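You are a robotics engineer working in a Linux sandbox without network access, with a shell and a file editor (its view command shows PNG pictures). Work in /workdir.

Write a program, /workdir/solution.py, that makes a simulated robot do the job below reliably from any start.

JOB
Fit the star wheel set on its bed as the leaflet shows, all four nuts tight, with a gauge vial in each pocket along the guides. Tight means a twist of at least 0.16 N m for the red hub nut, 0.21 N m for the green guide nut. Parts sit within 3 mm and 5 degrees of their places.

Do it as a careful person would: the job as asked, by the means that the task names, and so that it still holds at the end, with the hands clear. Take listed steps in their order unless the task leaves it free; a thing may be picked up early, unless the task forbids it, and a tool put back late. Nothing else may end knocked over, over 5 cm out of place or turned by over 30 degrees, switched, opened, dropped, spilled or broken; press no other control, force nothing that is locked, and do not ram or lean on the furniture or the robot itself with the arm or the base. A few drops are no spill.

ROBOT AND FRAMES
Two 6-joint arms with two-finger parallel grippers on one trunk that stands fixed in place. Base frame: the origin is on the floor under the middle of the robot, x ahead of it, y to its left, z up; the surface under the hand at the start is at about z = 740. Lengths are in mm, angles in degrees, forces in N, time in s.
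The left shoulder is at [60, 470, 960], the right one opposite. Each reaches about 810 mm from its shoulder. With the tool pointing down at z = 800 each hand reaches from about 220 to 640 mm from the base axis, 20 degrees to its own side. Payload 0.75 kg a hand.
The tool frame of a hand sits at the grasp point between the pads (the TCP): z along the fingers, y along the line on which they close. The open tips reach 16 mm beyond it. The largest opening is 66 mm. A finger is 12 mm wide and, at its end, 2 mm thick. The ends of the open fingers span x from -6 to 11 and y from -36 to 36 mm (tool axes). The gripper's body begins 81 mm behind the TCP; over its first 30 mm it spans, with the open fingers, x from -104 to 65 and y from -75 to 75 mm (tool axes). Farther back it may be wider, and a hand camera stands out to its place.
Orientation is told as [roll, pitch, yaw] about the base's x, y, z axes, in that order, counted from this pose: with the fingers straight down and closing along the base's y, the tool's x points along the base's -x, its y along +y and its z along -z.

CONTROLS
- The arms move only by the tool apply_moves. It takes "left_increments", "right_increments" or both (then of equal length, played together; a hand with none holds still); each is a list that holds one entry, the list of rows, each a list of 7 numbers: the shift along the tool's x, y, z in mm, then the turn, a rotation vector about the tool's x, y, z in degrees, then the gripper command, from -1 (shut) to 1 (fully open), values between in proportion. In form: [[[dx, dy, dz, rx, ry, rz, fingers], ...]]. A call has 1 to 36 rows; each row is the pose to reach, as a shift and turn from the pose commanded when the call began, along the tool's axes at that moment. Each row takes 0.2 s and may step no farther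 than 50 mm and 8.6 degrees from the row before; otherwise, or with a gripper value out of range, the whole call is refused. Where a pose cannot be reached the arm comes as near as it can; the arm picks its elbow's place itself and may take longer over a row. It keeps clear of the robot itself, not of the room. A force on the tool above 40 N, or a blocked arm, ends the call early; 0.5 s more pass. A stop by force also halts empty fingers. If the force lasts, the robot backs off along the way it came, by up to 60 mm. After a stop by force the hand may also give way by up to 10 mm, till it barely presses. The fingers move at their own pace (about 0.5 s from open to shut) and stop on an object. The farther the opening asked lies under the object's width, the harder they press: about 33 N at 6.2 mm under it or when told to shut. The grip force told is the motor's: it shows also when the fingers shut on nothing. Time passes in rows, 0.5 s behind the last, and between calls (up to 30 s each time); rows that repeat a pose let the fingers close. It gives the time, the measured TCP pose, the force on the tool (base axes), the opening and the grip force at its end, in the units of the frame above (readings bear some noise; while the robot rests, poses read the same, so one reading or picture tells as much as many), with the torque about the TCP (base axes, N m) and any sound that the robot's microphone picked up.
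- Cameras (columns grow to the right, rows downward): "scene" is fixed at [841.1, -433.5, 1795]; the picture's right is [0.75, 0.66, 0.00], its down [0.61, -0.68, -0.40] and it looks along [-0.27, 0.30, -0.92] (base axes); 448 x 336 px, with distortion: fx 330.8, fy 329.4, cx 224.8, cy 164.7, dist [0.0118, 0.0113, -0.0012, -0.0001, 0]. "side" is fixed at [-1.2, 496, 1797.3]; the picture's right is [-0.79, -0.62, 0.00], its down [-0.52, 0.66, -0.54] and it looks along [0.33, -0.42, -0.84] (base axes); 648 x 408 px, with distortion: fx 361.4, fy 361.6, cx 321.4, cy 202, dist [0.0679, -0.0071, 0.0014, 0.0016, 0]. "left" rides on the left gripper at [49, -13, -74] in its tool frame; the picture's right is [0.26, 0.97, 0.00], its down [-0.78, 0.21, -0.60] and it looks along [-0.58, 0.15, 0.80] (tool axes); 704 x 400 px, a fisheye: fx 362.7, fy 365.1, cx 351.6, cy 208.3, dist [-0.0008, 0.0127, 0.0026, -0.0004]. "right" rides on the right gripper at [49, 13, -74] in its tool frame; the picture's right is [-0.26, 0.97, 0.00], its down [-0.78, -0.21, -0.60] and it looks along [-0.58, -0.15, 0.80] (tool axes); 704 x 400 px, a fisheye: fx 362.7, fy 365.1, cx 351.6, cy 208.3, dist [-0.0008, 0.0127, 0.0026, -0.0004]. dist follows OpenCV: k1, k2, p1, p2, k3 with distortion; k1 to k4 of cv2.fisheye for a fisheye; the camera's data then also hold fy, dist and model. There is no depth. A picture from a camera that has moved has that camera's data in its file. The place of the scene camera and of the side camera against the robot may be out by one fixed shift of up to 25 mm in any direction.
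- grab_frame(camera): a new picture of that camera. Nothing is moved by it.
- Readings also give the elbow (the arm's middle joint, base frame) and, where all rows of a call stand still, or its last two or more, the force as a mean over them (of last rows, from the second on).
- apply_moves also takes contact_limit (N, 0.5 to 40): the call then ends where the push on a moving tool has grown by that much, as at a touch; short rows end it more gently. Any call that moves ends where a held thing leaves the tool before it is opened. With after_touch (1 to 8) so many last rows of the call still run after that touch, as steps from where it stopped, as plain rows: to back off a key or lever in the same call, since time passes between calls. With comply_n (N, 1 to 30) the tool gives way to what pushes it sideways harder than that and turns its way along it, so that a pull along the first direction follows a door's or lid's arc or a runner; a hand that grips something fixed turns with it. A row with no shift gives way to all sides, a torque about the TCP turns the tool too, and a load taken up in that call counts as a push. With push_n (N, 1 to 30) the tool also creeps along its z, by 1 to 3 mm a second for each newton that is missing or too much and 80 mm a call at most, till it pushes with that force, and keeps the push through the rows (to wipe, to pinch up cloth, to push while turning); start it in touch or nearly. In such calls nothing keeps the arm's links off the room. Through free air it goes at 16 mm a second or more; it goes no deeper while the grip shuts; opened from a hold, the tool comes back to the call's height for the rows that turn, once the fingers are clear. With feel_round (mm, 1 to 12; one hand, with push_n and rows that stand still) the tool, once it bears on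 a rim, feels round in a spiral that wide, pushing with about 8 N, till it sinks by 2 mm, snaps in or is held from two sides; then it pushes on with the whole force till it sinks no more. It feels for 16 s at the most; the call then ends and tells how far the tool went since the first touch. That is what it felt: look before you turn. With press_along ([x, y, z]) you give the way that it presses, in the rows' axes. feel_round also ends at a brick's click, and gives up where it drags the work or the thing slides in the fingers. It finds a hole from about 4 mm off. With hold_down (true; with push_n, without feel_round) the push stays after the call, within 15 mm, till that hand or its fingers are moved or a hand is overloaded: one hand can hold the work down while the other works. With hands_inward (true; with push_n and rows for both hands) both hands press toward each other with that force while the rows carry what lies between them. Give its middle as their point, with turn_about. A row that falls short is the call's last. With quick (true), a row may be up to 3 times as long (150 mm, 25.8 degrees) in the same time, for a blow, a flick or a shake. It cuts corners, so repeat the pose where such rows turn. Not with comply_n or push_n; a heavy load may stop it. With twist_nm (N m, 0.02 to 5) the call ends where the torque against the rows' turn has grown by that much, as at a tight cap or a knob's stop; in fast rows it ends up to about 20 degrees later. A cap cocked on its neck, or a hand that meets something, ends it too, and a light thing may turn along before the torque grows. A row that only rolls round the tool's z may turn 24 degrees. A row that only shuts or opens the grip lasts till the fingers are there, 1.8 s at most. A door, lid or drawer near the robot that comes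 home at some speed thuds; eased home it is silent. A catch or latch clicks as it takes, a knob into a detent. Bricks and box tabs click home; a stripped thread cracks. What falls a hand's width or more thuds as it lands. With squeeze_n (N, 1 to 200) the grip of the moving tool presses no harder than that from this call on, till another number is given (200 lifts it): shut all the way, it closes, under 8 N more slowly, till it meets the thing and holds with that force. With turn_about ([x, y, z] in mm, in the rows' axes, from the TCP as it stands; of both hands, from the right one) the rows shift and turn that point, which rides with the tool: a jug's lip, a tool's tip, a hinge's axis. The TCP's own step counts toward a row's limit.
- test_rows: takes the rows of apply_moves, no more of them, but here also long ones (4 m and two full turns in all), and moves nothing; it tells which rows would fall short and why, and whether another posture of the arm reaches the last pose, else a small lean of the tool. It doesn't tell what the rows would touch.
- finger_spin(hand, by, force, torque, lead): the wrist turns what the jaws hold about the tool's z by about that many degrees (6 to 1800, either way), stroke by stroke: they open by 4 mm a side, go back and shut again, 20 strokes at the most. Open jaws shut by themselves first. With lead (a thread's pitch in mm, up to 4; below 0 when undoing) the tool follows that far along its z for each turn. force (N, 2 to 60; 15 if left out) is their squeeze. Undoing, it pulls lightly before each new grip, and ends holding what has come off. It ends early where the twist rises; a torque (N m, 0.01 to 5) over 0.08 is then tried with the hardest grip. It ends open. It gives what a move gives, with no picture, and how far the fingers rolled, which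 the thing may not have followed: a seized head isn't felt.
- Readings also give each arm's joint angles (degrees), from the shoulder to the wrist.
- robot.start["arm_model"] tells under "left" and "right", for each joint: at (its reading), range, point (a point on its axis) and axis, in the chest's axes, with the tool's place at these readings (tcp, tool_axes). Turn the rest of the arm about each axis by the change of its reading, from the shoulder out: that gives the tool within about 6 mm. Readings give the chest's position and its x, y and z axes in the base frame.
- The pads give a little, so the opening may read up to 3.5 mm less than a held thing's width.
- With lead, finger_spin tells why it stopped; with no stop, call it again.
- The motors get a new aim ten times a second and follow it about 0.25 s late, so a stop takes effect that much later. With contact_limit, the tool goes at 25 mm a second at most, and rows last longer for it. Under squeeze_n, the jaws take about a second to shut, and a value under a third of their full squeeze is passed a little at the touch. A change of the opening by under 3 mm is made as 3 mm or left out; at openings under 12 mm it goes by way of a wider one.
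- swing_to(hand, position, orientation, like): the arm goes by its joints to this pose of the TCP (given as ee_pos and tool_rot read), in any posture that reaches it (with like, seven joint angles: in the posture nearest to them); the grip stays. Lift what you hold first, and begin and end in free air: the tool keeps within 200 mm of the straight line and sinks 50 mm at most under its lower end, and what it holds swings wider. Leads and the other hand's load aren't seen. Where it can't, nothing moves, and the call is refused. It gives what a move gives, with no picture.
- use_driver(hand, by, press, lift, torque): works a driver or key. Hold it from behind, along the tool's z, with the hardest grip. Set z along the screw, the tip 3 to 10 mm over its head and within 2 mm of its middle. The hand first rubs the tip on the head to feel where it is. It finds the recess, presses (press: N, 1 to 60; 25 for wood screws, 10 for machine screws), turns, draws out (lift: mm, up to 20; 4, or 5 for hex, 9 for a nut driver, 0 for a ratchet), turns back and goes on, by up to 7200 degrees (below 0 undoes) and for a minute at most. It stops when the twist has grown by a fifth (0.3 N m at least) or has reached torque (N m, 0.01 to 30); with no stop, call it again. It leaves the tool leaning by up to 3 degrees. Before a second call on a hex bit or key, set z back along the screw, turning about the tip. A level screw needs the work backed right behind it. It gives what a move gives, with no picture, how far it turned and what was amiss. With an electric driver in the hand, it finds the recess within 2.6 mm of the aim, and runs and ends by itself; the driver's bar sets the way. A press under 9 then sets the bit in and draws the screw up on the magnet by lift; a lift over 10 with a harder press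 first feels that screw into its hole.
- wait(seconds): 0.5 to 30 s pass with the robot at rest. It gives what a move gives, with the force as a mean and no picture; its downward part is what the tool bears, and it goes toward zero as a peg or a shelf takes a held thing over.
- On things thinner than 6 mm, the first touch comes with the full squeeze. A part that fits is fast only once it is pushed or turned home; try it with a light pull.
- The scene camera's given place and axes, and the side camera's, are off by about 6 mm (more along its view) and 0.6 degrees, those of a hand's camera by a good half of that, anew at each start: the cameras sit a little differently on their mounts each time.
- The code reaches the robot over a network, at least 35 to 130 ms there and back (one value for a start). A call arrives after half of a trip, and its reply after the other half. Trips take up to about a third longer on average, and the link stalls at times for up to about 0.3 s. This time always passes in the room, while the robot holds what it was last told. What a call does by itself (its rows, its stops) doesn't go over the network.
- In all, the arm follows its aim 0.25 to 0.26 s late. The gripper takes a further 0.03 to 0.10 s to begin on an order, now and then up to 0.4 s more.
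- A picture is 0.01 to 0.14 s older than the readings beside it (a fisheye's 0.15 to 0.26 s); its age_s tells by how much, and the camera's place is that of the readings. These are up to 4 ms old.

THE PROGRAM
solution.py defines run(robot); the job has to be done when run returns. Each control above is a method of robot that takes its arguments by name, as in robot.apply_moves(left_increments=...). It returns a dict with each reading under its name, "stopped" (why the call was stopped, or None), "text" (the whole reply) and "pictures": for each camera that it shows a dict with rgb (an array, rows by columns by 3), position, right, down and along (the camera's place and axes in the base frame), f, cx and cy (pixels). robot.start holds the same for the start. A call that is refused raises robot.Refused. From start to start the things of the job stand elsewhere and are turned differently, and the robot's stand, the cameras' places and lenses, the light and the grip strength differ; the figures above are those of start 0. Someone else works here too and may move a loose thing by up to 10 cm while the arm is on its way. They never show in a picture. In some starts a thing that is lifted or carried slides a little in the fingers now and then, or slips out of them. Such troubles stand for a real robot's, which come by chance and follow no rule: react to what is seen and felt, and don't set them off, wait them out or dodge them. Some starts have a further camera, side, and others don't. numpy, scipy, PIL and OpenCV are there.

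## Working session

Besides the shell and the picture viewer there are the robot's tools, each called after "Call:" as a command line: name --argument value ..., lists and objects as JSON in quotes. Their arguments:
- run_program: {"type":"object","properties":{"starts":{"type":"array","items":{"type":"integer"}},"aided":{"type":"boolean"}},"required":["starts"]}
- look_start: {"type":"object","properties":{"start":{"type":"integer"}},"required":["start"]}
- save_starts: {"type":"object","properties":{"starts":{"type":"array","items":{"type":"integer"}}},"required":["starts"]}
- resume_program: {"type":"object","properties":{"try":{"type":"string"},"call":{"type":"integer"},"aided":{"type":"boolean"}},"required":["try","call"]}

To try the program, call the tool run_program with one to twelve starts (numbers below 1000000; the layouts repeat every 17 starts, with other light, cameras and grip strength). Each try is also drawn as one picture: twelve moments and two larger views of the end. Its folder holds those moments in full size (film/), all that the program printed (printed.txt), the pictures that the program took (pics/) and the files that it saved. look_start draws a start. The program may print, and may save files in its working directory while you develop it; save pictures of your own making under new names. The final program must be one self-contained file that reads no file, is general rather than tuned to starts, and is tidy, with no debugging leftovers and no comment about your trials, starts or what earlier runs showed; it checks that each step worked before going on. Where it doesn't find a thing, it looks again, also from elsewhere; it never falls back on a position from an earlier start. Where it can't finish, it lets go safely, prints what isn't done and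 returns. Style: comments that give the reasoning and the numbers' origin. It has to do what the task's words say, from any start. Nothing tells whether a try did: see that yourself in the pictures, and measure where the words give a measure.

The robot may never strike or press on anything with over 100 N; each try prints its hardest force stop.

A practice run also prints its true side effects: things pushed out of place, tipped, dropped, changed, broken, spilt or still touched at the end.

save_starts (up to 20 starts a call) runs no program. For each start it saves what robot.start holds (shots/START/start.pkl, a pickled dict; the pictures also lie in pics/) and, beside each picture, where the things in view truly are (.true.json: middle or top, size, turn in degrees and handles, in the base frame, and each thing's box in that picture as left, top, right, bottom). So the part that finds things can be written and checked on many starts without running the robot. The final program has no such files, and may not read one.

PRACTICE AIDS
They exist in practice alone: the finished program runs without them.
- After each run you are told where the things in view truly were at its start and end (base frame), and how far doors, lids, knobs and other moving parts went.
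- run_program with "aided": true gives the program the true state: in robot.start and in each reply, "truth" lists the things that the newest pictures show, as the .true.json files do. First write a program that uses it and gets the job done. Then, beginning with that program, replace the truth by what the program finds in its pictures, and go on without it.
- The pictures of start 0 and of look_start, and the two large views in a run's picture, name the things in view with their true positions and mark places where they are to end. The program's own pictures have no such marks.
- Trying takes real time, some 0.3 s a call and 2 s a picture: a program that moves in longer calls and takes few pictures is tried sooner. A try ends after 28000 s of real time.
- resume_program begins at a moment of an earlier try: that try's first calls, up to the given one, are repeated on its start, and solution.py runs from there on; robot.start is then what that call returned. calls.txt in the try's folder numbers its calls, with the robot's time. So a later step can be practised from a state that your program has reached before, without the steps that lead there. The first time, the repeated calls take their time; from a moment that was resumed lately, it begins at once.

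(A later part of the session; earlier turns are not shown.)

```bash
cd /workdir && cat src/10_geometry* src/20_shapes* src/40_parts* src/45_kin*
```

```text
# ---------------------------------------------------------------------------------------------
# Frames.  A pose is a 4 x 4 matrix, lengths are in mm and angles in degrees.
# ---------------------------------------------------------------------------------------------

X, Y, Z = np.eye(3)
TOOL_DOWN = np.diag([-1.0, 1.0, -1.0])  # the tool's axes at roll = pitch = yaw = 0


def turn(vector):
    return Rotation.from_rotvec(vector, degrees=True).as_matrix()


def turn_of(matrix):
    return Rotation.from_matrix(matrix).as_rotvec(degrees=True)


def about(axis, angle):
    """The turn about the x (0), y (1) or z (2) axis."""
    c, s = math.cos(math.radians(angle)), math.sin(math.radians(angle))
    i, j = (axis + 1) % 3, (axis + 2) % 3
    matrix = np.eye(3)
    matrix[i, i], matrix[i, j], matrix[j, i], matrix[j, j] = c, -s, s, c
    return matrix


def pose(place=(0, 0, 0), axes=None):
    frame = np.eye(4)
    frame[:3, 3] = place
    if axes is not None:
        frame[:3, :3] = axes
    return frame


def upright(x, y, z, yaw=0.0):
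    return pose((x, y, z), about(2, yaw))


def inverse(frame):
    return pose(-frame[:3, :3].T @ frame[:3, 3], frame[:3, :3].T)


def moved(frame, points):
    return np.asarray(points, float) @ frame[:3, :3].T + frame[:3, 3]


def shifted(frames, by):
    """Poses moved along the outer frame's axes."""
    frames = np.array(frames)
    frames[..., :3, 3] += by
    return frames


def between(first, last, share):
    way = gap(last, first) * share
    return pose(first[:3, 3] + way[:3], turn(way[3:]) @ first[:3, :3])


def nudge(six):
    """The pose of a shift (first three numbers) and a rotation vector (last three)."""
    return pose(six[:3], turn(six[3:]))


def gap(goal, now):
    """The shift and the turn, in the outer frame's axes, that lead from one pose to another."""
    return np.r_[goal[:3, 3] - now[:3, 3], turn_of(goal[:3, :3] @ now[:3, :3].T)]


def leverage(frame):
    """How small shifts and turns in a pose's own axes shift and turn the outer frame (6 x 6)."""
    axes, arm = frame[:3, :3], frame[:3, 3]
    return np.block([[axes, np.radians(np.cross(arm, axes.T)).T], [0 * axes, axes]])


def yaw_of(frame):
    return math.degrees(math.atan2(frame[1, 0] - frame[0, 1], frame[0, 0] + frame[1, 1]))


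def tilt_of(frame):
    return math.degrees(math.acos(np.clip(frame[2, 2], -1, 1)))


def bearing(vector):
    return math.degrees(math.atan2(vector[1], vector[0]))


def heading(angle):
    return about(2, angle)[:, 0]


def wrap(angle, period=360.0):
    return (angle + period / 2) % period - period / 2


def unit(vectors):
    return vectors / (np.linalg.norm(vectors, axis=-1, keepdims=True) + 1e-12)


def length(vector):
    return float(np.linalg.norm(vector))


# ---------------------------------------------------------------------------------------------
# Solids: their edges as a camera sees them, and what they hide.
# ---------------------------------------------------------------------------------------------

def arc(radius, start=0.0, end=360.0, middle=(0, 0), count=48):
    angles = np.radians(np.linspace(start, end, count, endpoint=abs(end - start) < 360))
    return np.c_[np.cos(angles), np.sin(angles)] * radius + middle


def box(x0, x1, y0, y1):
    return np.array([(x0, y0), (x1, y0), (x1, y1), (x0, y1)], float)


def level(outline, z):
    return np.c_[outline, np.full(len(outline), z)]


def wall(rings, spacing):
    """Samples of the edges of a wall through rising rings: point, step, both faces' normals."""
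    rings = np.array(rings)
    ahead = np.roll(rings, -1, 1)
    faces = unit(np.cross(ahead[:-1] + ahead[1:] - rings[:-1] - rings[1:], rings[1:] + ahead[1:] - rings[:-1] - ahead[:-1]))
    cap = np.tile(Z, (1, rings.shape[1], 1))
    capped = np.concatenate([-cap, faces, cap])
    around = np.concatenate([rings, ahead - rings, capped[:-1], capped[1:]], 2).reshape(-1, 12)
    upward = np.concatenate([rings[:-1], rings[1:] - rings[:-1], np.roll(faces, 1, 1), faces], 2).reshape(-1, 12)
    edges = np.vstack([around, upward])
    counts = np.ceil(np.linalg.norm(edges[:, 3:6], axis=1) / spacing).astype(int)
    samples = np.repeat(edges, counts, 0)
    samples[:, 3:6] /= np.repeat(counts, counts)[:, None]
    samples[:, :3] += samples[:, 3:6] * (np.concatenate([np.arange(n) for n in counts]) + 0.5)[:, None]
    return samples


class Solid:
    """An anticlockwise outline, scaled along z by a profile of (scale, z), with upright holes."""

    CELL = 0.25  # of the raster that tells how far a point lies from the outline
    RIM = 40  # that raster's border, in cells

    def __init__(self, outline, profile, holes=(), at=(0, 0), spacing=1.0):
        self.at = np.array([*at, 0.0])
        self.scales, self.heights = np.array(profile, float).T
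        self.size = self.scales.max()
        walls = [wall([level(outline * scale, z) for scale, z in profile], spacing)]
        walls += [wall([level(hole[::-1], z) for z in self.heights[[0, -1]]], spacing) for hole in holes]
        self.edges = np.vstack(walls)
        self.edges[:, :3] += self.at
        self.low = np.r_[outline.min(0) * self.size, self.heights[0]]
        self.high = np.r_[outline.max(0) * self.size, self.heights[-1]]
        self.corner = self.low[:2] - self.RIM * self.CELL
        cells = ((self.high[:2] - self.low[:2]) / self.CELL).astype(int) + 2 * self.RIM
        mask = np.zeros(cells[::-1], np.uint8)
        for k, line in enumerate([outline * self.size, *holes]):
            cv2.fillPoly(mask, [np.round((line - self.corner) / self.CELL * 16).astype(np.int32)], int(k == 0), shift=4)
        self.field = self.CELL * (cv2.distanceTransform(1 - mask, cv2.DIST_L2, 5) - cv2.distanceTransform(mask, cv2.DIST_L2, 5))

    def distance(self, points):
        """About how far points lie outside the solid (below 0: inside)."""
        points = points - self.at
        scale = np.interp(points[..., 2], self.heights, self.scales) / self.size
        cell = (points[..., :2] / scale[..., None] - self.corner) / self.CELL
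        kept = np.clip(cell, 0, np.array(self.field.shape[::-1]) - 1)
        index = (kept + 0.5).astype(int)
        aside = scale * (self.field[index[..., 1], index[..., 0]] + self.CELL * np.linalg.norm(cell - kept, axis=-1))
        above = np.maximum(self.heights[0] - points[..., 2], points[..., 2] - self.heights[-1])
        return np.where((aside > 0) & (above > 0), np.hypot(aside, above), np.maximum(aside, above))

    def hides(self, eye, points):
        """Whether the solid lies between the eye and each point."""
        way = eye - points
        safe = np.where(np.abs(way) < 1e-9, 1e-9, way)
        ends = np.stack([(self.low + self.at - points) / safe, (self.high + self.at - points) / safe])
        enter, leave = np.maximum(ends.min(0).max(1), 0), np.minimum(ends.max(0).min(1), 1)
        hidden = enter < leave
        if hidden.any():
            steps = np.linspace(enter[hidden], leave[hidden], 20, axis=1)[..., None]
            hidden[hidden] = (self.distance(points[hidden, None] + way[hidden, None] * steps) < -0.5).any(1)
        return hidden


def lathe(profile, bore=None, at=(0, 0)):
    """A turned solid from (radius, z) pairs."""
    return Solid(arc(1.0), profile, [arc(bore, count=32)] if bore else [], at)


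class Shape:
    """A rigid thing made of solids, its origin in the middle of its underside."""

    SHARP = math.cos(math.radians(50))  # flatter creases show too faintly to be relied on

    def __init__(self, *solids):
        self.solids = solids
        self.edges = np.vstack([solid.edges for solid in solids])
        self.sharp = (self.edges[:, 6:9] * self.edges[:, 9:12]).sum(1) < self.SHARP

    def contours(self, eye):
        """Points and steps of the outlines and creases that face the eye."""
        sight = eye - self.edges[:, :3]
        first, second = (self.edges[:, 6:9] * sight).sum(1) > 0, (self.edges[:, 9:12] * sight).sum(1) > 0
        return self.edges[(first != second) | (self.sharp & first), :6]

    def hides(self, eye, points):
        return np.any([solid.hides(eye, points) for solid in self.solids], 0)

    def distance(self, points):
        return np.min([solid.distance(points) for solid in self.solids], 0)




# ---------------------------------------------------------------------------------------------
# The set and the hand.  All sizes are measured on them in pictures of the hand cameras.
# ---------------------------------------------------------------------------------------------

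TABLE = 740.0
PLATE = 12.0  # the bed's thickness
# The bed's frame lies on the plate under the shaft, x toward the middle post.
POSTS = [88 * heading(angle) for angle in (0, 90, -90)]
POST_TOP, SHAFT_TOP = 60.0, 72.0
BED = Shape(Solid(box(-80.2, 114.6, -120, 120), [(1, 0.6 - PLATE), (1, -0.6)]),
            Solid(box(-1, 1, -1, 1), [(7, 0), (7, 47.6), (4.3, 55)]),
            lathe([(3.5, 55), (3.5, SHAFT_TOP)]),
            *(lathe(profile, at=post[:2]) for post in POSTS
              for profile in ([(10, 0), (10, 12)], [(4, 12), (4, 42.3)], [(3.5, 42.3), (3.5, POST_TOP)])))


def wheel_shape():
    """A disc of radius 64 with eight pockets of radius 16 on radius 58, a boss and a square hole."""
    lip = math.degrees(math.acos((64 ** 2 + 58 ** 2 - 16 ** 2) / (2 * 64 * 58)))
    mouth = math.degrees(math.acos((16 ** 2 + 58 ** 2 - 64 ** 2) / (2 * 16 * 58)))
    outline = []
    for angle in np.arange(22.5, 360, 45):
        outline += [arc(64, angle - 45 + lip, angle - lip, count=4)[:-1],
                    arc(16, angle + 180 + mouth, angle + 180 - mouth, 58 * heading(angle)[:2], 15)[:-1]]
    square = [box(-7.4, 7.4, -7.4, 7.4)]
    return Shape(Solid(np.vstack(outline), [(1, 0), (1, 10)], square), Solid(arc(22), [(1, 10), (1, 22)], square))


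def nut_shape(radius, bevel):
    """A knob with six lobes, the first along x, on a round foot; its top is bevelled from a height."""
    outline = arc(1, count=72) * (1 + 0.07 * np.cos(np.arange(72) * np.pi / 6))[:, None]
    return Shape(lathe([(10.6, 0), (10.6, 8.1)]), lathe([(6.9, 26), (6.9, 26.2)]),
                 Solid(outline, [(radius - 1.4, 8.1), (radius, 9.8), (radius, bevel), (radius - 1.8, 26)]))


WHEEL = wheel_shape()
GUIDE = Shape(Solid(np.vstack([arc(100, -99, 99, count=60), arc(74, 99, -99, count=60)]), [(1, 0), (1, 10)],
                    [arc(4.5, middle=post[:2], count=24) for post in POSTS]))
COLLAR = Shape(lathe([(21, 0), (21, 12)], bore=10.7))
SPACER = Shape(lathe([(9.5, 0), (10, 1), (10, 11), (9.5, 12)], bore=4.5))
RED_NUT, GREEN_NUT = nut_shape(20.2, 24.2), nut_shape(13.7, 22.6)
VIAL = Shape(lathe([(14, 0), (15, 1.5), (15, 42), (13.6, 48.7), (8.4, 52.7), (8.4, 58.5)]), lathe([(9.8, 58.5), (9.8, 62)]))

# Cuts through a finger from its root to its tip: z, then x from and to, then y from and to,
# counted outward from half the opening.
FINGER = np.array([(-81, -29, 14, 9, 24), (-67, -29, 26.5, 7.8, 22.7), (-60, -27, 30, 7.1, 22.6), (-53, -25, 29.5, 6.5, 22.4),
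                   (-46, -22.6, 25, 5.8, 22.4), (-38, -19.9, 19.8, 5.1, 22.4), (15.3, -1.7, 8.3, 0.25, 2)])


def finger_rings(opening, side):
    return np.array([level(box(x0, x1, *sorted(side * (opening / 2 + np.array([y0, y1])))), z) for z, x0, x1, y0, y1 in FINGER])


class Fingers:
    """The fingers as a shape: the outlines of their wedges, and what they hide."""

    def __init__(self, opening):
        edges = np.vstack([wall(finger_rings(opening, side)[-2:], 0.5) for side in (-1, 1)])
        self.opening, self.edges, self.sharp = opening, edges[edges[:, 2] > -30], False

    contours = Shape.contours

    def hides(self, eye, points):
        x, y, z = np.linspace(points, eye, 80).T
        x0, x1, y0, y1 = (np.interp(z, FINGER[:, 0], column) for column in FINGER.T[1:])
        aside = np.abs(y) - self.opening / 2
        # A held part sinks into the pads by up to a millimetre.
        return ((z < FINGER[-1, 0]) & (x > x0 + 0.3) & (x < x1 - 0.3) & (aside > y0 + 1) & (aside < y1 - 0.3)).any(1)


def finger_mask(view, tool, opening):
    """The pixels that the fingers cover, the tool's pose being given in the camera."""
    mask = np.zeros(view.blind.shape, np.uint8)
    for side in (-1, 1):
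        rings = finger_rings(opening, side)
        rings = np.concatenate([rings[:-2], np.linspace(rings[-2], rings[-1], 8)])
        for pair in zip(rings, rings[1:]):
            rim = np.linspace(pair, np.roll(pair, 1, 1), 5).reshape(-1, 3)
            cv2.fillConvexPoly(mask, cv2.convexHull(np.round(view.pixels(moved(tool, rim))).astype(np.int32)), 1)
    return cv2.dilate(mask, cv2.getStructuringElement(cv2.MORPH_ELLIPSE, (7, 7))) > 0


# ---------------------------------------------------------------------------------------------
# An arm's links, from robot.start["arm_model"].  Its six angles are those of the waist, the
# shoulder, the elbow, the forearm's roll, the wrist's bend and the wrist's roll.
# ---------------------------------------------------------------------------------------------

UPPER_ARM = np.array([59.55, 0.0, 300.0])
FOREARM, HAND = 300.0, 199.74
LOWEST, HIGHEST = np.array([-175, -104, 2, -175, -105, -175.0]), np.array([175, 70, 178, 175, 126, 175.0])
FARTHEST = HIGHEST + (0, 0.35, 0, 0, 0, 0)  # as read: stretched out, the arm sags beyond the command


def links(angles):
    """The joints' points and axes, and the tool's pose, all from the shoulder."""
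    waist = about(2, angles[0])
    elbow = waist @ about(1, angles[1]) @ UPPER_ARM
    forearm = waist @ about(1, angles[1] + angles[2] - 90)
    wrist = elbow + FOREARM * forearm[:, 0]
    rolled = forearm @ about(0, angles[3])
    hand = rolled @ about(1, angles[4]) @ about(0, angles[5])
    return (np.array([0 * Z, 0 * Z, elbow, wrist, wrist, wrist]),
            np.array([Z, waist[:, 1], waist[:, 1], forearm[:, 0], rolled[:, 1], hand[:, 0]]),
            pose(wrist + HAND * hand[:, 0], hand @ about(1, 90)))


def rates(angles, point):
    """How a point on the tool shifts and turns for a degree of each joint (6 x 6)."""
    points, axes, _ = links(angles)
    return np.c_[np.radians(np.cross(axes, point - points)), axes].T


def angles_for(tools, roll=0.0):
    """The angles that put the tool at each pose, elbow up; not numbers where it is too far.

    Of the wrist's two ways there, it is the one whose forearm is rolled nearer to roll.
    """
    wrist = tools[..., :3, 3] - HAND * tools[..., :3, 2]
    span, upper = np.linalg.norm(wrist, axis=-1), length(UPPER_ARM)
    span = np.where((span > 150) & (span < upper + FOREARM), span, np.nan)
    crank = math.atan2(UPPER_ARM[0], UPPER_ARM[2])
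    lift = np.arccos((span ** 2 + upper ** 2 - FOREARM ** 2) / (2 * upper * span)) + np.arcsin(wrist[..., 2] / span)
    bend = np.arccos((span ** 2 - upper ** 2 - FOREARM ** 2) / (2 * upper * FOREARM))
    waist, dip = np.arctan2(wrist[..., 1], wrist[..., 0]), bend - lift
    ahead = np.stack([np.cos(waist) * np.cos(dip), np.sin(waist) * np.cos(dip), -np.sin(dip)], -1)
    aside = np.stack([-np.sin(waist), np.cos(waist), 0 * waist], -1)
    rest = np.stack([ahead, aside, np.cross(ahead, aside)], -2) @ tools[..., :3, :3] @ about(1, -90)
    side = np.where(rest[..., 1, 0] * np.sin(np.radians(roll)) >= rest[..., 2, 0] * np.cos(np.radians(roll)), 1, -1)
    return np.degrees(np.stack([waist, np.pi / 2 - crank - lift, bend + crank,
                                np.arctan2(side * rest[..., 1, 0], -side * rest[..., 2, 0]),
                                side * np.arccos(np.clip(rest[..., 0, 0], -1, 1)),
                                np.arctan2(side * rest[..., 0, 1], side * rest[..., 0, 2])], -1))


def tool_axes(azimuth, lean):
    """The fingers point along azimuth, lean away from straight down, and close level."""
    return about(2, azimuth) @ about(1, -lean) @ TOOL_DOWN


def azimuth_of(tool):
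    return wrap(bearing(tool[:3, 1]) - 90)


def tool_for(point, target, azimuth, lean):
    """The pose that puts a point of the tool on a target."""
    return pose(target, tool_axes(azimuth, lean)) @ pose(np.negative(point))
```

```bash
cd /workdir && cat src/30_vision* src/50_belief*; cat dev/h.py dev/spy.py dev/y7.py dev/p.py; cat tools/o.sh
```

```text
# ---------------------------------------------------------------------------------------------
# Pictures, and fitting known shapes to their edges.
# ---------------------------------------------------------------------------------------------

class View:
    """One picture with its lens.  Points are given in the camera's own frame."""

    BINS = 8  # of the edges' directions

    def __init__(self, picture):
        self.picture, self.rgb = picture, picture["rgb"]
        self.focal = np.array([picture["f"], picture.get("fy", picture["f"])])
        self.centre = np.array([picture["cx"], picture["cy"]])
        self.dist = np.array(picture.get("dist", np.zeros(5)), float)
        self.fisheye = picture.get("model") == "fisheye"
        self.told = pose(picture["position"], Rotation.from_matrix(np.array([picture[k] for k in ("right", "down", "along")]).T).as_matrix())
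        self.size = np.array(self.rgb.shape[1::-1])
        self.blind = np.zeros(self.rgb.shape[:2], bool)  # where the hand's own fingers are
        self.smooth = cv2.GaussianBlur(self.rgb.astype(np.float32), (0, 0), 0.8)

    def pixels(self, points):
        k = self.dist
        if self.fisheye:
            off = np.hypot(points[..., 0], points[..., 1]) + 1e-9
            angle = np.arctan2(off, points[..., 2])
            bent = angle * np.polyval([k[3], k[2], k[1], k[0], 1], np.minimum(angle, 1.4) ** 2)
            return self.centre + self.focal * points[..., :2] * (bent / off)[..., None]
        x, y = (points[..., i] / np.maximum(points[..., 2], 1e-6) for i in (0, 1))
        r2 = x * x + y * y
        gain = np.polyval([k[4], k[1], k[0], 1], np.minimum(r2, 3))
        return self.centre + self.focal * np.stack([x * gain + 2 * k[2] * x * y + k[3] * (r2 + 2 * x * x),
                                                    y * gain + 2 * k[3] * x * y + k[2] * (r2 + 2 * y * y)], -1)

    def rays(self, pixels):
        pixels = np.array(pixels, float).reshape(-1, 1, 2)
        lens = np.array([[self.focal[0], 0, self.centre[0]], [0, self.focal[1], self.centre[1]], [0, 0, 1]])
        flat = (cv2.fisheye if self.fisheye else cv2).undistortPoints(pixels, lens, self.dist)[:, 0]
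        return unit(np.c_[flat, np.ones(len(flat))])

    def open_at(self, pixels, margin=3):
        """Whether pixels lie in the picture and clear of the fingers."""
        inside = ((pixels >= margin) & (pixels < self.size - 1 - margin)).all(-1)
        return inside & ~self.at(self.blind, pixels)

    def at(self, image, pixels):
        index = np.clip(np.round(pixels), 0, self.size - 1).astype(int)
        return image[index[..., 1], index[..., 0]]

    @cached_property
    def whole(self):
        """The same picture with nothing left out."""
        return View(self.picture)

    @cached_property
    def slopes(self):
        return [cv2.Sobel(self.smooth, cv2.CV_32F, dx, 1 - dx, scale=1 / 8) for dx in (1, 0)]

    @cached_property
    def grain(self):
        """The slope that noise alone gives: most of a picture is plain table and wall."""
        return max(0.35, float(np.median(np.sqrt((self.slopes[0] ** 2 + self.slopes[1] ** 2).mean(2))[~self.blind])))

    @cached_property
    def edge_maps(self):
        """For each direction, how near an edge of that direction is, less the clutter around."""
        gx, gy = self.slopes
        xx, yy, xy = (cv2.GaussianBlur(m.mean(2), (0, 0), 0.7) for m in (gx * gx, gy * gy, gx * gy))
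        angle, strength = 0.5 * np.arctan2(2 * xy, xx - yy), np.sqrt(np.hypot(xx - yy, 2 * xy))
        v, u = np.indices(angle.shape, np.float32)
        ridge = (strength > 2 * self.grain) & ~self.blind
        for side in (-1, 1):
            ridge &= strength >= cv2.remap(strength, u + side * np.cos(angle), v + side * np.sin(angle), cv2.INTER_LINEAR)
        maps = []
        for k in range(self.BINS):
            chosen = ridge & (np.abs(wrap(angle - k * np.pi / self.BINS, np.pi)) < np.pi / self.BINS)
            near = np.exp(-cv2.distanceTransform((~chosen).astype(np.uint8), cv2.DIST_L2, 3) ** 2 / (2 * 2.5 ** 2))
            maps.append(near - cv2.blur(near, (25, 25)))
        return np.array(maps)

    def edges_across(self, pixels, normals, reach):
        """Offsets and weights of the edges met along each normal within reach pixels."""
        offsets = np.arange(-reach - 1, reach + 1.1, 0.5)
        spots = (pixels[:, None] + normals[:, None] * offsets[:, None]).astype(np.float32)
        tangents = (normals[:, ::-1] * (-1, 1)).astype(np.float32)[:, None]
        gx, gy = (sum(cv2.remap(slope, spots + side * tangents, None, cv2.INTER_CUBIC, borderMode=cv2.BORDER_REPLICATE)
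                      for side in (-1.5, 0, 1.5)) / 3 for slope in self.slopes)
        nx, ny = normals[:, 0, None, None], normals[:, 1, None, None]
        across, along = np.sqrt(((gx * nx + gy * ny) ** 2).mean(2)), np.sqrt(((gy * nx - gx * ny) ** 2).mean(2))
        before, here, after = across[:, :-2], across[:, 1:-1], across[:, 2:]
        peak = (here > before) & (here >= after) & (along[:, 1:-1] < 0.6 * here) & self.open_at(spots[:, 1:-1], 2)
        place = offsets[1:-1] + 0.25 * (before - after) / np.minimum(before - 2 * here + after, -1e-6) * peak
        # Faint edges count nearly as much as strong ones once they stand out of the grain, but
        # the halo of a strong edge right beside them does not.
        weight = peak * here ** 2 / (here ** 2 + (2.5 * self.grain) ** 2) * np.sqrt(here / (maximum_filter1d(here, 13, axis=1) + 1e-6))
        best = np.argsort(-weight, 1)[:, :6]
        return np.take_along_axis(place, best, 1), np.take_along_axis(weight, best, 1)


Fit = namedtuple("Fit", "pose state information score support")


def sighted(view, shape, frame, blockers=(), most=700):
    """The visible contour of a shape with this pose in the camera: points and steps, in its axes."""
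    found = shape.contours(inverse(frame)[:3, 3])
    points = moved(frame, found[:, :3])
    found = found[view.open_at(view.pixels(points)) & (points[:, 2] > 10)]
    if len(found):
        # One sample in two pixels of contour is all the picture holds.
        ends = [view.pixels(moved(frame, found[:, :3] + k * found[:, 3:])) for k in (0, 1)]
        run = np.cumsum(np.linalg.norm(ends[1] - ends[0], axis=1))
        found = found[np.unique((run / max(2.0, run[-1] / (1.5 * most))).astype(int), return_index=True)[1]]
    for blocker, place in [(shape, frame), *blockers]:
        found = found[~blocker.hides(inverse(place)[:3, 3], moved(inverse(place) @ frame, found[:, :3]))]
    return found[:, :3], found[:, 3:]


def fit(view, shape, guess, root, blockers=()):
    """Fits a shape to the picture's edges; None where too little of it is in view.

    guess is its pose in the camera, and may be off by nudge(root @ state) for a state of six
    standard normal numbers.  The result holds the pose, that state with its information matrix,
    a score, and for each sample of the contour how well it lies on an edge (0 to 1).
    """
    def placed(state):
        return guess @ nudge(root @ state)

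    def linear(state, points, steps):
        pixels = view.pixels(moved(placed(state), points))
        normals = unit(view.pixels(moved(placed(state), points + 0.1 * steps)) - pixels)[:, ::-1] * (-1, 1)
        flow = np.stack([view.pixels(moved(placed(state + 0.01 * e), points)) - pixels for e in np.eye(6)], -1) / 0.01
        return pixels, normals, flow

    def refine(state, contour, widths):
        pixels, normals, flow = linear(state, *contour)
        slope = (flow * normals[..., None]).sum(1)
        offsets, weights = view.edges_across(pixels, normals, math.ceil(2.2 * widths[0]))
        step = np.zeros(6)
        for width in widths:
            for _ in range(4):
                # Each sample is drawn to the edges near it; 0.15 stands for "no edge here".
                pull = weights * np.exp(-0.5 * ((offsets - (slope @ step)[:, None]) / width) ** 2)
                trust = pull.sum(1) / (pull.sum(1) + 0.15)
                target = (pull * offsets).sum(1) / (pull.sum(1) + 1e-9)
                # Neighbouring samples err alike, so each counts for a fifth.
                weighted = slope.T * (0.2 * trust / width ** 2)
                information = weighted @ slope + np.eye(6)
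                step = np.linalg.solve(information, weighted @ target - state)
        support = (weights * np.exp(-0.5 * (offsets - (slope @ step)[:, None]) ** 2)).max(1)
        state = state + step
        return Fit(placed(state), state, information, 0.2 * support.sum() - 0.15 * state @ state, support)

    def best_of(starts, contour):
        return max((refine(refine(state, contour, (4.0, 3.0)).state, contour, (2.5, 1.8, 1.2)) for state in starts), key=lambda f: f.score)

    def voted(state, contour):
        """The states near this one that shift the whole contour onto the most edges."""
        pixels, normals, flow = linear(state, *contour)
        search = int(min(90, 3 * np.linalg.norm(flow.mean(0), 2)))
        if search <= 5:
            return [state]
        grid = np.arange(-search, search + 1, 2)
        shifts = np.stack(np.meshgrid(grid, grid), -1)
        bins = np.round(np.arctan2(normals[:, 1], normals[:, 0]) / np.pi * view.BINS).astype(int) % view.BINS
        spots = np.clip(np.round(pixels).astype(int) + shifts[:, :, None], 0, view.size - 1)
        votes = view.edge_maps[bins, spots[..., 1], spots[..., 0]].sum(-1)
        peaks = np.argwhere(votes == cv2.dilate(votes, np.ones((3, 3))))
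        peaks = peaks[np.argsort(-votes[tuple(peaks.T)])[:3 + search // 30]]
        flow = flow.reshape(-1, 6)
        solve = np.linalg.solve(flow.T @ flow / len(pixels) + 4 * np.eye(6), flow.T / len(pixels))
        return [state] + [state + solve @ np.tile(shifts[tuple(peak)], len(pixels)) for peak in peaks]

    contour = sighted(view, shape, guess, blockers, 300)
    if len(contour[0]) < 15:
        return None
    # Edges draw a contour in from about 4 pixels.  Where the doubt turns or swells it by more,
    # the search begins on both sides as well.
    _, normals, flow = linear(np.zeros(6), *contour)
    _, sizes, ways = np.linalg.svd(((flow - flow.mean(0)) * normals[..., None]).sum(1) / len(flow) ** 0.5, full_matrices=False)
    seeds = [np.zeros(6)] + [side * way for size, way in zip(sizes[:2], ways) if size > 2.5 for side in (-1.3, 1.3)]
    found = best_of([start for seed in seeds for start in voted(seed, contour)], contour)
    # A stretch that has found no edge may lie beside it, if the rest of the contour lets it move:
    # a guide's arcs fit as well when its holes are missed.
    _, normals, flow = linear(found.state, *contour)
    adrift = (flow * normals[..., None]).sum(1)[found.support < 0.3]
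    way = eigh(adrift.T @ adrift, found.information)[1][:, -1]
    pixels = np.abs(adrift @ way).max(initial=0)
    found = best_of([found.state] + [found.state + way * by / pixels for by in (-18, -9, 9, 18) if abs(by) < 10 * pixels], contour)
    for widths in ((2.0, 1.4, 1.0), (1.0, 0.8)):
        contour = sighted(view, shape, found.pose, blockers)
        if len(contour[0]) < 15:
            return None
        found = refine(found.state, contour, widths)
    return found


# ---------------------------------------------------------------------------------------------
# What is believed: a tree of frames (arms, cameras, bed, parts) under one Kalman filter.  The
# joints read some degrees off, so every sighting corrects the arm as well as the thing seen.
# ---------------------------------------------------------------------------------------------

class Belief:
    # No sighting is better than the shapes are known: mm, then degrees.
    FLOOR = np.array([0.1, 0.1, 0.1, 0.05, 0.05, 0.05])

    def __init__(self):
        self.frames = []
        self.cover = np.zeros((0, 0))  # the covariance of all frames' errors, six numbers each

    def enrol(self, frame):
        self.frames.append(frame)
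        self.cover = np.pad(self.cover, (0, 6))
        return slice(len(self.cover) - 6, len(self.cover))

    def slopes(self, camera, thing):
        """How each error of the belief shows in the thing's pose as the camera sees it."""
        slopes, place = np.zeros((6, len(self.cover))), thing.pose()
        for frame, sign in ((thing, 1), (camera, -1)):
            while frame:
                slopes[:, frame.slot] += sign * frame.effect(place)
                frame = frame.parent
        return slopes

    def root(self, slopes, depth):
        """The root of a sighting's covariance; the sighting itself may be off by the shift depth."""
        return np.linalg.cholesky(slopes @ self.cover @ slopes.T + np.diag(self.FLOOR ** 2) + np.pad(np.outer(depth, depth), (0, 3)))

    def adopt(self, found, slopes, root):
        gain = np.linalg.solve(root, slopes @ self.cover).T
        self.cover = self.cover - gain @ (np.eye(6) - np.linalg.inv(found.information)) @ gain.T
        change = gain @ found.state
        for frame in self.frames:
            frame.correct(change[frame.slot])


class Frame:
    """A pose on a parent frame (None: the room), unsure by sigma along and about its own axes."""

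    def __init__(self, belief, parent, local, sigma):
        self.belief, self.slot = belief, belief.enrol(self)
        self.parent, self.local = parent, local
        self.doubt(sigma, kept=0)

    def pose(self):
        return self.parent.pose() @ self.local if self.parent else self.local

    def put(self, parent, place, sigma):
        """Hangs the frame on another parent; place is its pose in the room."""
        self.parent, self.local = parent, inverse(parent.pose()) @ place if parent else place
        self.doubt(sigma, kept=0)

    def doubt(self, sigma, kept=1.0, pivot=np.eye(4)):
        """Keeps this share of the frame's error so far, and adds one about a pose on the frame."""
        cover, root = self.belief.cover, leverage(pivot) * sigma
        cover[self.slot] *= kept
        cover[:, self.slot] *= kept
        cover[self.slot, self.slot] += root @ root.T

    def effect(self, place):
        """How this frame's error shifts and turns a pose that rides on it, in that pose's axes."""
        return leverage(inverse(place) @ self.pose())

    def correct(self, error):
        self.local = self.local @ nudge(error)


class Joints(Frame):
    """An arm's links.  Their error is the six amounts by which the joints read too little."""

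    def __init__(self, belief, base, sigma):
        self.read, self.offsets = np.zeros(6), np.zeros(6)
        super().__init__(belief, base, None, sigma)

    def pose(self, read=None):
        return self.parent.pose() @ links((self.read if read is None else read) + self.offsets)[2]

    def effect(self, place):
        place = inverse(self.parent.pose()) @ place
        return np.kron(np.eye(2), place[:3, :3].T) @ rates(self.read + self.offsets, place[:3, 3])

    def correct(self, error):
        self.offsets = self.offsets + error


# ======== development harness ========
import sys,pickle,io,base64,time,traceback,zlib
np.set_printoptions(precision=2,suppress=True,linewidth=220)
OUT=open('out.txt','w',buffering=1)
def say(*a): print(*a,file=OUT)
class Proxy:
    def __init__(s,r,n=0): s.r=r; s.n=n; s.start=r.start; s.Refused=r.Refused; s.last=r.start; s.truth=r.start.get('truth'); s.t=r.start.get('t',0)
    def __getattr__(s,k):
        f=getattr(s.r,k)
        def g(**kw):
            s.n+=1; r=f(**kw); s.last=r; s.truth=r.get('truth',s.truth); s.t=r.get('t',s.t)
            for key in r:
                if 'sound' in key or 'hear' in key: say('  SOUND',s.n,key,r[key])
            if r.get('stopped'): say('  STOP',s.n,r['stopped'])
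            return r
        return g
NAMES={'star wheel':'wheel','curved guide':'guide','gauge vial':'vial','red hub nut':'red nut','green guide nut':'green nut','post spacer':'spacer','shaft collar':'collar'}
def tp(t):
    W=upright(*t['centre'][:2],t['foot_top_z'][0],t['yaw'])
    return W@upright(0,0,0,90)@pose((-42.2,0,0)) if t['name']=='curved guide' else W@upright(0,0,0,30) if 'nut' in t['name'] else W
def truths(robot):
    T=robot.truth or []
    return [t for t in (T['things'] if isinstance(T,dict) else T) if t['name'] in NAMES]
def tnear(W,thing):
    T=[t for t in truths(W.robot) if NAMES[t['name']]==thing.kind.name]
    if not T: return None
    t=min(T,key=lambda t:length(tp(t)[:3,3]-thing.pose()[:3,3])); return (t['centre'],t['foot_top_z'],t['yaw'],t['tilt'])
def snap(W,arm,view,tag,sc=1.5):
    im=cv2.resize(view.rgb[...,::-1],None,fx=sc,fy=sc,interpolation=cv2.INTER_CUBIC).copy(); back=inverse(arm.camera.pose())
    th=[(t.shape,back@t.pose()) for t in W.things]
    for k,(s,f) in enumerate(th):
        p,_=sighted(view,s,f,[t for j,t in enumerate(th) if j!=k and length(t[1][:3,3]-f[:3,3])<200],400)
        if len(p):
            for u,v in view.pixels(moved(f,p))[::2]: cv2.circle(im,(int(((u+.5)*sc-.5)*16),int(((v+.5)*sc-.5)*16)),10,(255,0,255),-1,cv2.LINE_AA,4)
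    cv2.imwrite(f's{W.robot.n:04d}_{tag}.jpg',im[::-1,::-1],[cv2.IMWRITE_JPEG_QUALITY,88])
def _named():
    d={'kind:'+k:v for k,v in KINDS.items()}; d.update({'shape:'+k:v.shape for k,v in KINDS.items()}); return d
def checkpoint(W,name,extra=None):
    W.arms[0].rest(); ids={id(v):k for k,v in _named().items()}; ids[id(W.robot)]='robot'
    class P(pickle.Pickler):
        def persistent_id(s,o): return 'class:'+o.__name__ if isinstance(o,type) and globals().get(o.__name__) is o and o.__module__==World.__module__ else ids.get(id(o))
        def reducer_override(s,o):
            if type(o).__module__==World.__module__ and not isinstance(o,type):
                return (tuple.__new__,(type(o),tuple(o))) if isinstance(o,tuple) else (object.__new__,(type(o),),o.__dict__)
            return NotImplemented
    b=io.BytesIO(); P(b).dump((W,extra)); open(f'ck_{name}_{W.robot.n}.txt','w').write(f"\nCK=({W.robot.n},'{base64.b64encode(zlib.compress(b.getvalue())).decode()}')\n"); say('checkpoint',name,W.robot.n)
def restore(robot):
    P=Proxy(robot,CK[0]); d=_named(); d['robot']=P
    class U(pickle.Unpickler):
        def persistent_load(s,k): return globals()[k[6:]] if k.startswith('class:') else d[k]
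    return U(io.BytesIO(zlib.decompress(base64.b64decode(CK[1])))).load()
def guarded(f):
    def run(robot):
        try: f(robot)
        except Exception: say(traceback.format_exc())
    return run

# ---- logging wrappers
def _wrap(cls,name,before=None,after=None):
    f=getattr(cls,name)
    def g(s,*a,**k):
        if before: before(s,*a,**k)
        r=f(s,*a,**k)
        if after: after(s,r,*a,**k)
        return r
    setattr(cls,name,g)
G={'W':None,'view':None,'log':[],'seat':None}
def desc(st,hold):
    arm,g,way=st.best(hold); T=st.place@way@g
    return f"{arm.side[0]} ({st.place[0,3]:.0f},{st.place[1,3]:.0f}) L{180-tilt_of(T):.0f} a{wrap(azimuth_of(T)-arm.azimuth_to(T[:3,3])):.0f} h{way[2,3]:.0f} t{tilt_of(way):.0f} c{st.costs[hold].min():.1f} q{np.round(arm.reading_for(T)[1:5]).astype(int).tolist()}"
def r1(v): return '['+' '.join('%.1f'%x for x in np.ravel(v))+']'
def flush():
    if G['view']:
        arm,v,n=G['view']; say(f'   look {n}',' | '.join(G['log'])); G['log']=[]; G['view']=None
        G['snap'](arm,v,n)
        if G.get('view2'): a,v,n=G['view2']; G['view2']=None; _keep(a); G['snap'](a,v,n)
def _snap(arm,view,n,sc=1.25):
    W=G['W']; im=cv2.resize(view.rgb[...,::-1],None,fx=sc,fy=sc,interpolation=cv2.INTER_CUBIC).copy(); back=inverse(G['cam'])
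    th=[(s,back@f) for s,f in G['poses']]
    for k,(s,f) in enumerate(th):
        if length(f[:3,3])>330: continue
        p,_=sighted(view,s,f,[t for j,t in enumerate(th) if j!=k and length(t[1][:3,3]-f[:3,3])<200],200)
        if len(p):
            for u,v in view.pixels(moved(f,p))[::2]: cv2.circle(im,(int(((u+.5)*sc-.5)*16),int(((v+.5)*sc-.5)*16)),10,(255,0,255),-1,cv2.LINE_AA,4)
    cv2.imwrite(f's{n:04d}.jpg',im[::-1,::-1],[cv2.IMWRITE_JPEG_QUALITY,85])
G['snap']=_snap
def _keep(arm): G['cam']=arm.camera.pose(); G['poses']=[(t.shape,t.pose()) for t in G['W'].things]
def _looked(s,v): G['view']=(s,v,s.robot.n); _keep(s)
_wrap(Arm,'look',lambda s:G.update(view2=G['view']) if G['view'] and G['view'][0] is not s and not G['log'] else flush(),_looked)
_match=World.match
def match(s,arm,view,thing,shape=None):
    f,*sl=_match(s,arm,view,thing,shape); nm=thing.kind.name.replace(' nut','N') if hasattr(thing,'kind') else 'fingers'
    if f is not None:
        if shape is None and G.get('fits') is not None:
            back=inverse(arm.camera.pose())
            if G.get('lastview') is not view: G['lastview']=view; pickle.dump(('view',s.robot.n,cv2.imencode('.png',view.rgb)[1],np.packbits(view.blind),view.focal,view.centre,view.dist),G['fits'])
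            pickle.dump(('fit',thing.kind.name,thing is arm.held,f.pose,f.support.mean(),[(o.kind.name,back@o.pose()) for o in s.things if o is not thing]),G['fits']); G['fits'].flush()
        d=gap(inverse(inverse(arm.camera.pose())@thing.pose())@f.pose,pose())
        G['log'].append(f'{nm}{"*" if thing is arm.held else "#" if thing.parent not in (None,s.bed) else ""} {f.support.mean():.2f} n{len(f.support)} x{f.state@f.state:.0f}'+(' '+r1(d) if not getattr(thing,'seat',0) or np.abs(d).max()>1 else ''))
    elif not getattr(thing,'seat',0): G['log'].append(nm+' none')
    return (f,*sl)
World.match=match
_wrap(World,'observe',None,lambda s,r,arm,*a,**k:_keep(arm))
def rel(arm):
    W=G['W']; p=arm.held; seat=G['seat']
    if p is None or seat is None: return ''
    T=inverse(W.bed.pose()@seat.place)@p.pose()
    if length(T[:2,3])>30: return ''
    a=azimuth_of(arm.tool.pose())-yaw_of(W.bed.pose()); R=about(2,-a)
    return f'rel {r1(R@T[:3,3])} tilt {r1((R@T[:3,2])[:2]*57.3)}'+(f' yaw {wrap(yaw_of(T),p.kind.period):.1f}' if p.kind.name in('guide','wheel') else '')
def _played(s,r,*a,**k):
    x=rel(s)
    if x: say(f'     n{s.robot.n}',x,'lag %.2f'%(s.command-s.read)[1],'q1 %.1f'%s.read[1],'f',r1(s.force),'w',s.opening)
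_wrap(Arm,'play',lambda *a,**k:flush(),_played)
_wrap(Arm,'_swing',lambda *a,**k:flush())
def _take(s,route): flush(); say(f'TAKE n{s.world.robot.n} t{s.world.robot.t:.0f} {route.part.kind.name} cost {route.cost:.1f} p{route.prices[route.hold]:.1f}',desc(route.origin,route.hold),'->',desc(route.target,route.hold))
def _taken(s,r,route):
    flush(); arm,grasp,way=route.origin.best(route.hold); p=route.part; A=inverse(p.local); B=grasp; R=about(2,-azimuth_of(B))
    say('  hold err',r1(R@(moved(A,PAD)-moved(B,PAD))),r1(R@gap(A,B)[3:]),'w',arm.opening,'truth',tnear(s.world,p))
_wrap(Handling,'take',_take,_taken)
_wrap(Handling,'relay',lambda s,route:say(f'PUT n{s.world.robot.n} t{s.world.robot.t:.0f}',desc(route.target,route.hold)))
def _thread(s,H,route,seat): flush(); G['seat']=seat; say(f'THREAD n{H.world.robot.n} t{H.world.robot.t:.0f} {seat.name} entry {seat.entry:.1f}',desc(route.goal,route.hold))
def trel(s):
    W=G['W']; t=tnear(W,s.part)
    if not t or s.part.kind.name=='guide': return ''
    hub=np.array([614.4 if W.bed.pose()[0,3]>590 else 564.4,30.2,752]); d=np.array(t[0])-hub-s.seat.place[:3,3]-s.part.kind.height/2*Z
    return 'TRUE '+r1(about(2,-azimuth_of(s.arm.tool.pose()))@d)+' %s'%t[3]
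def _threaded(s,r): flush(); G['seat']=None; say('  LET GO')
_wrap(Threading,'__init__',_thread); _wrap(Threading,'run',None,_threaded)
_wrap(Threading,'look',None,lambda s,r,give:(flush(),say('       >',rel(s.arm),'top %.1f'%s.height(),trel(s))))
_call0=Arm._call
def _call(s,c,**k):
    before=s.read.copy()
    try: _call0(s,c,**k)
    finally:
        t=s.robot.last.get('text','')
        if 'out of reach' in t or 'short' in t: say('  SHORT',s.robot.n,[l for l in t.split('\n') if 'reach' in l or 'short' in l])
        if G.get('moves') is not None: pickle.dump((s.robot.n,s.side,before,s.read,s.command,s.held and s.held.kind.name,s.force,s.torque,s.opening,G['seat'] is not None),G['moves']); G['moves'].flush()
Arm._call=_call
G['moves']=open('moves.pkl','wb'); G['fits']=open('fits.pkl','wb')
def tr(W,p):
    t=tnear(W,p); return (t[1][0],t[2]) if t else (0,0)
def w2(T):
    arm=T.arm; a=azimuth_of(arm.tool.pose()); y=tr(T.world,T.nut)[1]
    return f"{r1(T.offset())} a{wrap(a-T.azimuth):.0f} ph{wrap(y-a,60):.0f} y{y:.0f} w{arm.opening} f{(about(2,-a)@arm.force)[0]:.0f} q{arm.read[1]:.1f},{arm.read[3]:.0f},{arm.read[4]:.0f}"
def _tlook(s,r,tool):
    G['log']=[x for x in G['log'] if 'N ' in x and float(x.split()[1])<.6][-1:]; x=' '.join(G['log']); G['log']=[]
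    if s.offset()[2]>30: G['snap'](*G['view'])
    G['view']=None; b=tr(s.world,s.nut); say(f'  L{int(s.offset()[2]>30)} n{s.world.robot.n} t{s.world.robot.t:.0f} {b} h {s.height():.1f} ye {wrap(yaw_of(s.nut.pose())-b[1]-30,60):.0f} {r1(s.offset())} {x}')
_wrap(Tightening,'look',None,_tlook)
_wrap(Tightening,'take_stance',None,lambda s,r,*a:say(f'TIGHT n{s.world.robot.n} {s.nut.kind.name} {s.arm.side} stance',s.stance,r1(s.arm.reading_for(s.tool(s.stance[0]))),tr(s.world,s.nut)))
_wrap(Tightening,'embrace',None,lambda s,r:say('  EMB',w2(s)))
_wrap(Tightening,'run',lambda s:G.update(T=s,y0=tr(s.world,s.nut)[1]),lambda s,r:(G.update(T=None),say(f'  TIGHTENED t{s.world.robot.t:.0f} {s.nut.kind.name} short of stop {wrap(tr(s.world,s.nut)[1]-G["y0"]):.0f}')))
_wrap(Arm,'set_grip',lambda s,o,**k:G.get('T') and s.grip==0 and say('     end',w2(G['T'])),lambda s,r,o,**k:G.get('T') and o==0 and say('     shut',w2(G['T'])))

@contextmanager
def reported():
    try: yield
    except Trouble as e:
        flush(); G['seat']=None; G['T']=None; say('TROUBLE',G['W'].robot.n,e); print('n%d'%G['W'].robot.n,e)
_wrap(World,'lose',lambda s,t:t.kind.name!='collar' and G['log'].append('LOSE '+t.kind.name) if not G.get('spot') else None)
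def _spotted(s,r,arm,view):
    G['spot']=False; new=[t for t in s.world.things if t not in G['had']]
    G['log']=G['log'][:G['nlog']]+[f'NEW {t.kind.name} {r1(t.pose()[:2,3])} {yaw_of(t.pose()):.0f} {(tnear(s.world,t) or [0])[0]}' for t in new]; _keep(arm)
_wrap(Survey,'spot',lambda s,a,v:G.update(spot=True,had=list(s.world.things),nlog=len(G['log'])),_spotted)
_wrap(Job,'get_bearings',None,lambda s,r:(flush(),say('BEARINGS t%.0f'%s.world.robot.t,len(s.world.things),r1(s.world.bed.pose()[:3,3]),'%.1f'%yaw_of(s.world.bed.pose()),[r1(a.joints.offsets) for a in s.world.arms]),checkpoint(s.world,'s0')))
_wrap(Job,'inspect',None,lambda s,r,p,seat,h:(flush(),say('  INSPECT',r1(gap(p.local,seat.place)[:5]))))
_wrap(Job,'check_seat',None,lambda s,r,p,seat:(flush(),say('  SEATED t%.0f'%s.world.robot.t,seat.name,tnear(s.world,p)),'nut' in seat.name and checkpoint(s.world,'on%d'%[x.name for x in seats()].index(seat.name))))
_wrap(Job,'complete',None,lambda s,r,seat:r and checkpoint(s.world,'s%d'%(1+[x.name for x in seats()].index(seat.name))))
_wrap(Job,'review',None,lambda s,r:(flush(),say('REVIEW',[x.name for x in r])))

@guarded
def run(robot):
    if 'CK' in globals():
        W,_=restore(robot); J=Job.__new__(Job); J.world=W; J.handling=Handling(W); J.survey=Survey(J.handling); J.get_bearings=lambda:None
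        for t in W.things+W.missing: t.shares={}
        S=seats(); done={t.seat.name:t for t in W.things if t.seat}
        for s in S:
            if s.name in done: done[s.name].seat=s
        J.left=S[globals().get('FROM',len(done)):globals().get('TO',16)]
    else: J=Job(Proxy(robot)); J.left=J.left[:globals().get('TO',16)]
    G['W']=J.world; J.run(); flush()
TO=4
# o.sh run start from [to] : compact log from the first line matching 'from'
awk -v a="$3" -v b="${4:-ZZZZ}" 'p&&$0~b{exit} $0~a{p=1} /^Traceback/{exit} p{print}' runs/$1_start$2/out.txt | grep -v checkpoint | sed 's/ w [0-9.]*$//; s/tilt //; s/ q1 / /; s/^ *//; s/rel //; s/-0\.0 /0 /g; s/ 0\.0/ 0/g; s/\[0\.0/[0/g; s/-0\.0\]/0]/g'
```

```bash
cd /workdir && for d in runs/03[6-9]_* runs/04*_*; do n=$(grep -c TROUBLE $d/out.txt 2>/dev/null); echo "$d $n"; grep "left the tool\|not in the fingers" $d/out.txt | grep TROUBLE | cut -c1-120; done 2>/dev/null | head -80; ls runs/041_start56 | grep -v "^s[0-9]" | head -30
```

```text
runs/036_start0 2
runs/036_start3 5
runs/036_start4 1
runs/036_start7 0
runs/037_start100 0
runs/037_start12 0
runs/037_start2 0
runs/037_start5 0
runs/037_start8 0
runs/037_start9 0
runs/038_start7 0
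runs/039_start34 20
runs/039_start37 8
TROUBLE 311 the right arm was stopped: stopped in row 4 (right hand): the held thing left the tool; the commanded pose i
runs/039_start4 7
runs/039_start44 11
runs/039_start45 11
runs/039_start48 3
runs/039_start50 14
runs/039_start7 7
runs/040_start7 0
runs/041_start52 1
runs/041_start53 7
runs/041_start55 24
TROUBLE 1720 the left arm was stopped: stopped in row 10 (left hand): the held thing left the tool; the commanded pose i
runs/041_start56 17
TROUBLE 163 the left arm was stopped: stopped in row 8 (left hand): the held thing left the tool; the commanded pose is 
TROUBLE 1604 the left arm was stopped: stopped in row 10 (left hand): the held thing left the tool; the commanded pose i
TROUBLE 1733 the left arm was stopped: stopped in row 6 (left hand): the held thing left the tool; the commanded pose is
runs/041_start57 1
runs/041_start59 20
runs/041_start60 8
runs/041_start63 10
runs/041_start64 13
runs/041_start66 7
TROUBLE 130 the collar is not in the fingers
TROUBLE 182 the collar is not in the fingers
TROUBLE 220 the collar is not in the fingers
calls.txt
ck_on10_1064.txt
ck_on11_1228.txt
ck_on8_777.txt
ck_on9_922.txt
ck_s0_82.txt
ck_s10_1027.txt
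ck_s11_1185.txt
ck_s12_1343.txt
ck_s13_1435.txt
ck_s14_1535.txt
ck_s15_1786.txt
ck_s16_1924.txt
ck_s1_128.txt
ck_s2_236.txt
ck_s3_281.txt
ck_s4_476.txt
ck_s5_515.txt
ck_s6_556.txt
ck_s7_602.txt
ck_s8_648.txt
ck_s9_883.txt
film
film.png
fits.pkl
moves.pkl
out.txt
pics
printed.txt
solution.py
```

```bash
cd /workdir && grep -n "TROUBLE 163" -B14 -A14 runs/041_start56/out.txt | cut -c1-220; sed -n '158,166p' runs/041_start56/calls.txt | cut -c1-200
```

```text
59-  INSPECT [-0.3 -0.2 -1.0 -0.1 -0.1]
60-  SEATED t191 the collar ([563.0, 30.0, 758.0], [752.0, 764.0], 90.0, 0)
61-checkpoint s1 128
62-   look 131 bed 0.67 n421 x1 [0.9 -0.9 -0.2 0.0 0.0 0.1] | guide 0.86 n598 x1 [1.2 0.9 -1.1 -0.0 -0.0 0.4]
63-TAKE n131 t196 guide cost 2.9 p2.6 l (469,292) L18 a-15 h0 t0 c0.2 q[32, 108, -13, 21] -> l (563,33) L18 a12 h0 t0 c0.0 q[61, 44, 6, 56]
64-   look 136 guide 0.81 n531 x3 [0.2 0.4 -0.4 0.3 0.1 0.2]
65-   look 139 guide 0.07 n493 x2 [0.5 0.2 -0.0 0.0 0.0 -0.3] | guide 0.07 n498 x0 [0.6 0.3 -0.1 0.0 -0.0 -0.3] | LOSE guide
66-TROUBLE 139 the guide is not where it was
67-   look 146 bed 0.84 n134 x0 [-0.1 -0.6 0.1 -0.1 -0.0 -0.0] | greenN 0.87 n134 x0 [0.6 1.1 2.0 -0.0 -0.0 0.8] | greenN 0.85 n134 x3 [1.1 1.1 2.3 -0.0 -0.0 -15.1] | greenN 0.86 n137 x4 [0.2 1.4 2.2 -0.0 -0.0 17.1] | gr
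68-   look 149 bed 0.76 n247 x1 [0.4 -0.6 -1.1 0.1 -0.1 -0.0] | guide 0.86 n601 x1 [-0.4 -0.5 -1.2 -0.0 0.0 -0.0] | guide 0.90 n427 x1 [-0.7 -0.5 -1.2 -0.0 0.0 -0.2] | greenN 0.83 n112 x0 [0.1 1.5 2.3 -0.0 0.0 1.3] | gre
69-TAKE n149 t219 guide cost 2.9 p2.6 l (514,341) L18 a-21 h0 t0 c0.2 q[37, 99, -14, 27] -> l (563,33) L18 a12 h0 t0 c0.0 q[61, 44, 6, 56]
70-   look 154 guide 0.81 n530 x3 [0.6 0.5 -0.3 0.3 0.1 0.1]
71-   look 157 guide 0.78 n481 x16 [-1.5 0.6 1.0 0.5 0.0 -0.6]
72-  STOP 163 stopped in row 8 (left hand): the held thing left the tool; the commanded pose is now the measured one
73:TROUBLE 163 the left arm was stopped: stopped in row 8 (left hand): the held thing left the tool; the commanded pose is now the measured one
74-   look 172 LOSE guide | bed 0.72 n202 x1 [0.9 -0.4 0.4 -0.1 -0.1 0.1] | guide 0.89 n460 x1 [0.9 -0.1 -1.7 -0.0 0.1 0.1] | greenN 0.84 n137 x0 [0.5 2.4 3.0 -0.0 0.0 -0.2] | greenN 0.82 n135 x4 [1.1 1.8 2.6 -0.0 0.0 -1
75-   look 175 bed 0.69 n193 x0 [0.0 -0.1 0.1 -0.0 -0.0 0.0] | guide 0.85 n606 x1 [0.2 -0.5 -1.4 -0.0 0.0 -0.0] | guide 0.88 n434 x1 [0.5 -0.5 -1.4 -0.0 0.0 -0.1] | greenN 0.84 n138 x0 [0.2 0.9 1.7 -0.0 0.0 -0.5] | green
76-TAKE n175 t251 guide cost 3.6 p3.0 l (503,347) L18 a-19 h0 t0 c0.3 q[35, 103, -14, 24] -> l (563,33) L18 a20 h0 t0 c0.2 q[59, 49, 9, 54]
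77-   look 180 guide 0.81 n585 x2 [0.6 0.3 -0.3 0.2 0.1 0.2]
78-   look 183 guide 0.80 n514 x9 [-1.2 0.2 0.7 0.3 -0.0 -0.6]
79-   look 193 guide* 0.66 n411 x1 [1.4 -0.5 0.5 -0.2 -0.0 1.0]
80-  hold err [0.2 0.1 -1.0] [0.2 0.6 -1.2] w 26.1 truth ([552.0, 337.0, 849.0], [844.0, 855.0], -99.0, 0)
81-THREAD n193 t270 the lower guide entry 48.0 l (563,33) L17 a19 h0 t0 c0.3 q[59, 48, 9, 55]
82-     n194 rel [-0.7 1.5 76.2] tilt [0.4 -0.3] yaw -0.4 lag -0.77 q1 54.1 f [-6.7 5.3 -0.8] w 26.1
83-   look 196 bed 0.73 n642 x2 [-0.6 0.7 0.2 -0.2 0.2 -0.1] | collar 0.83 n43 x2 [0.8 -0.8 -2.2 -0.0 -0.0 0.0] | guide* 0.66 n411 x0 [0.1 -0.0 0.0 0.1 0.4 0.1]
84-       > rel [0.1 0.5 75.6] tilt [0.7 -0.6] yaw -0.1 top 76.7 
85-     n197 rel [-3.0 3.3 52.2] tilt [0.7 -0.5] yaw -0.2 lag -3.73 q1 54.3 f [8.8 -6.8 -2.3] w 26.1
86-   look 199 bed 0.73 n556 x1 [-0.2 -0.0 0.3 -0.1 0.1 0.0] | collar 0.75 n112 x1 [0.8 -0.4 -1.1 -0.0 0.0 0.0] | guide* 0.67 n411 x0 [0.0 -0.0 0.1 -0.0 0.0 0.0]
87-       > rel [-3.2 3.5 52.1] tilt [0.7 -0.5] yaw -0.1 top 53.1 
158 230.5 s apply_moves
159 231.3 s apply_moves
160 232.1 s apply_moves
161 233.0 s apply_moves
162 234.2 s apply_moves
163 236.4 s apply_moves
164 237.5 s wait
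165 238.4 s swing_to
166 239.6 s apply_moves
```

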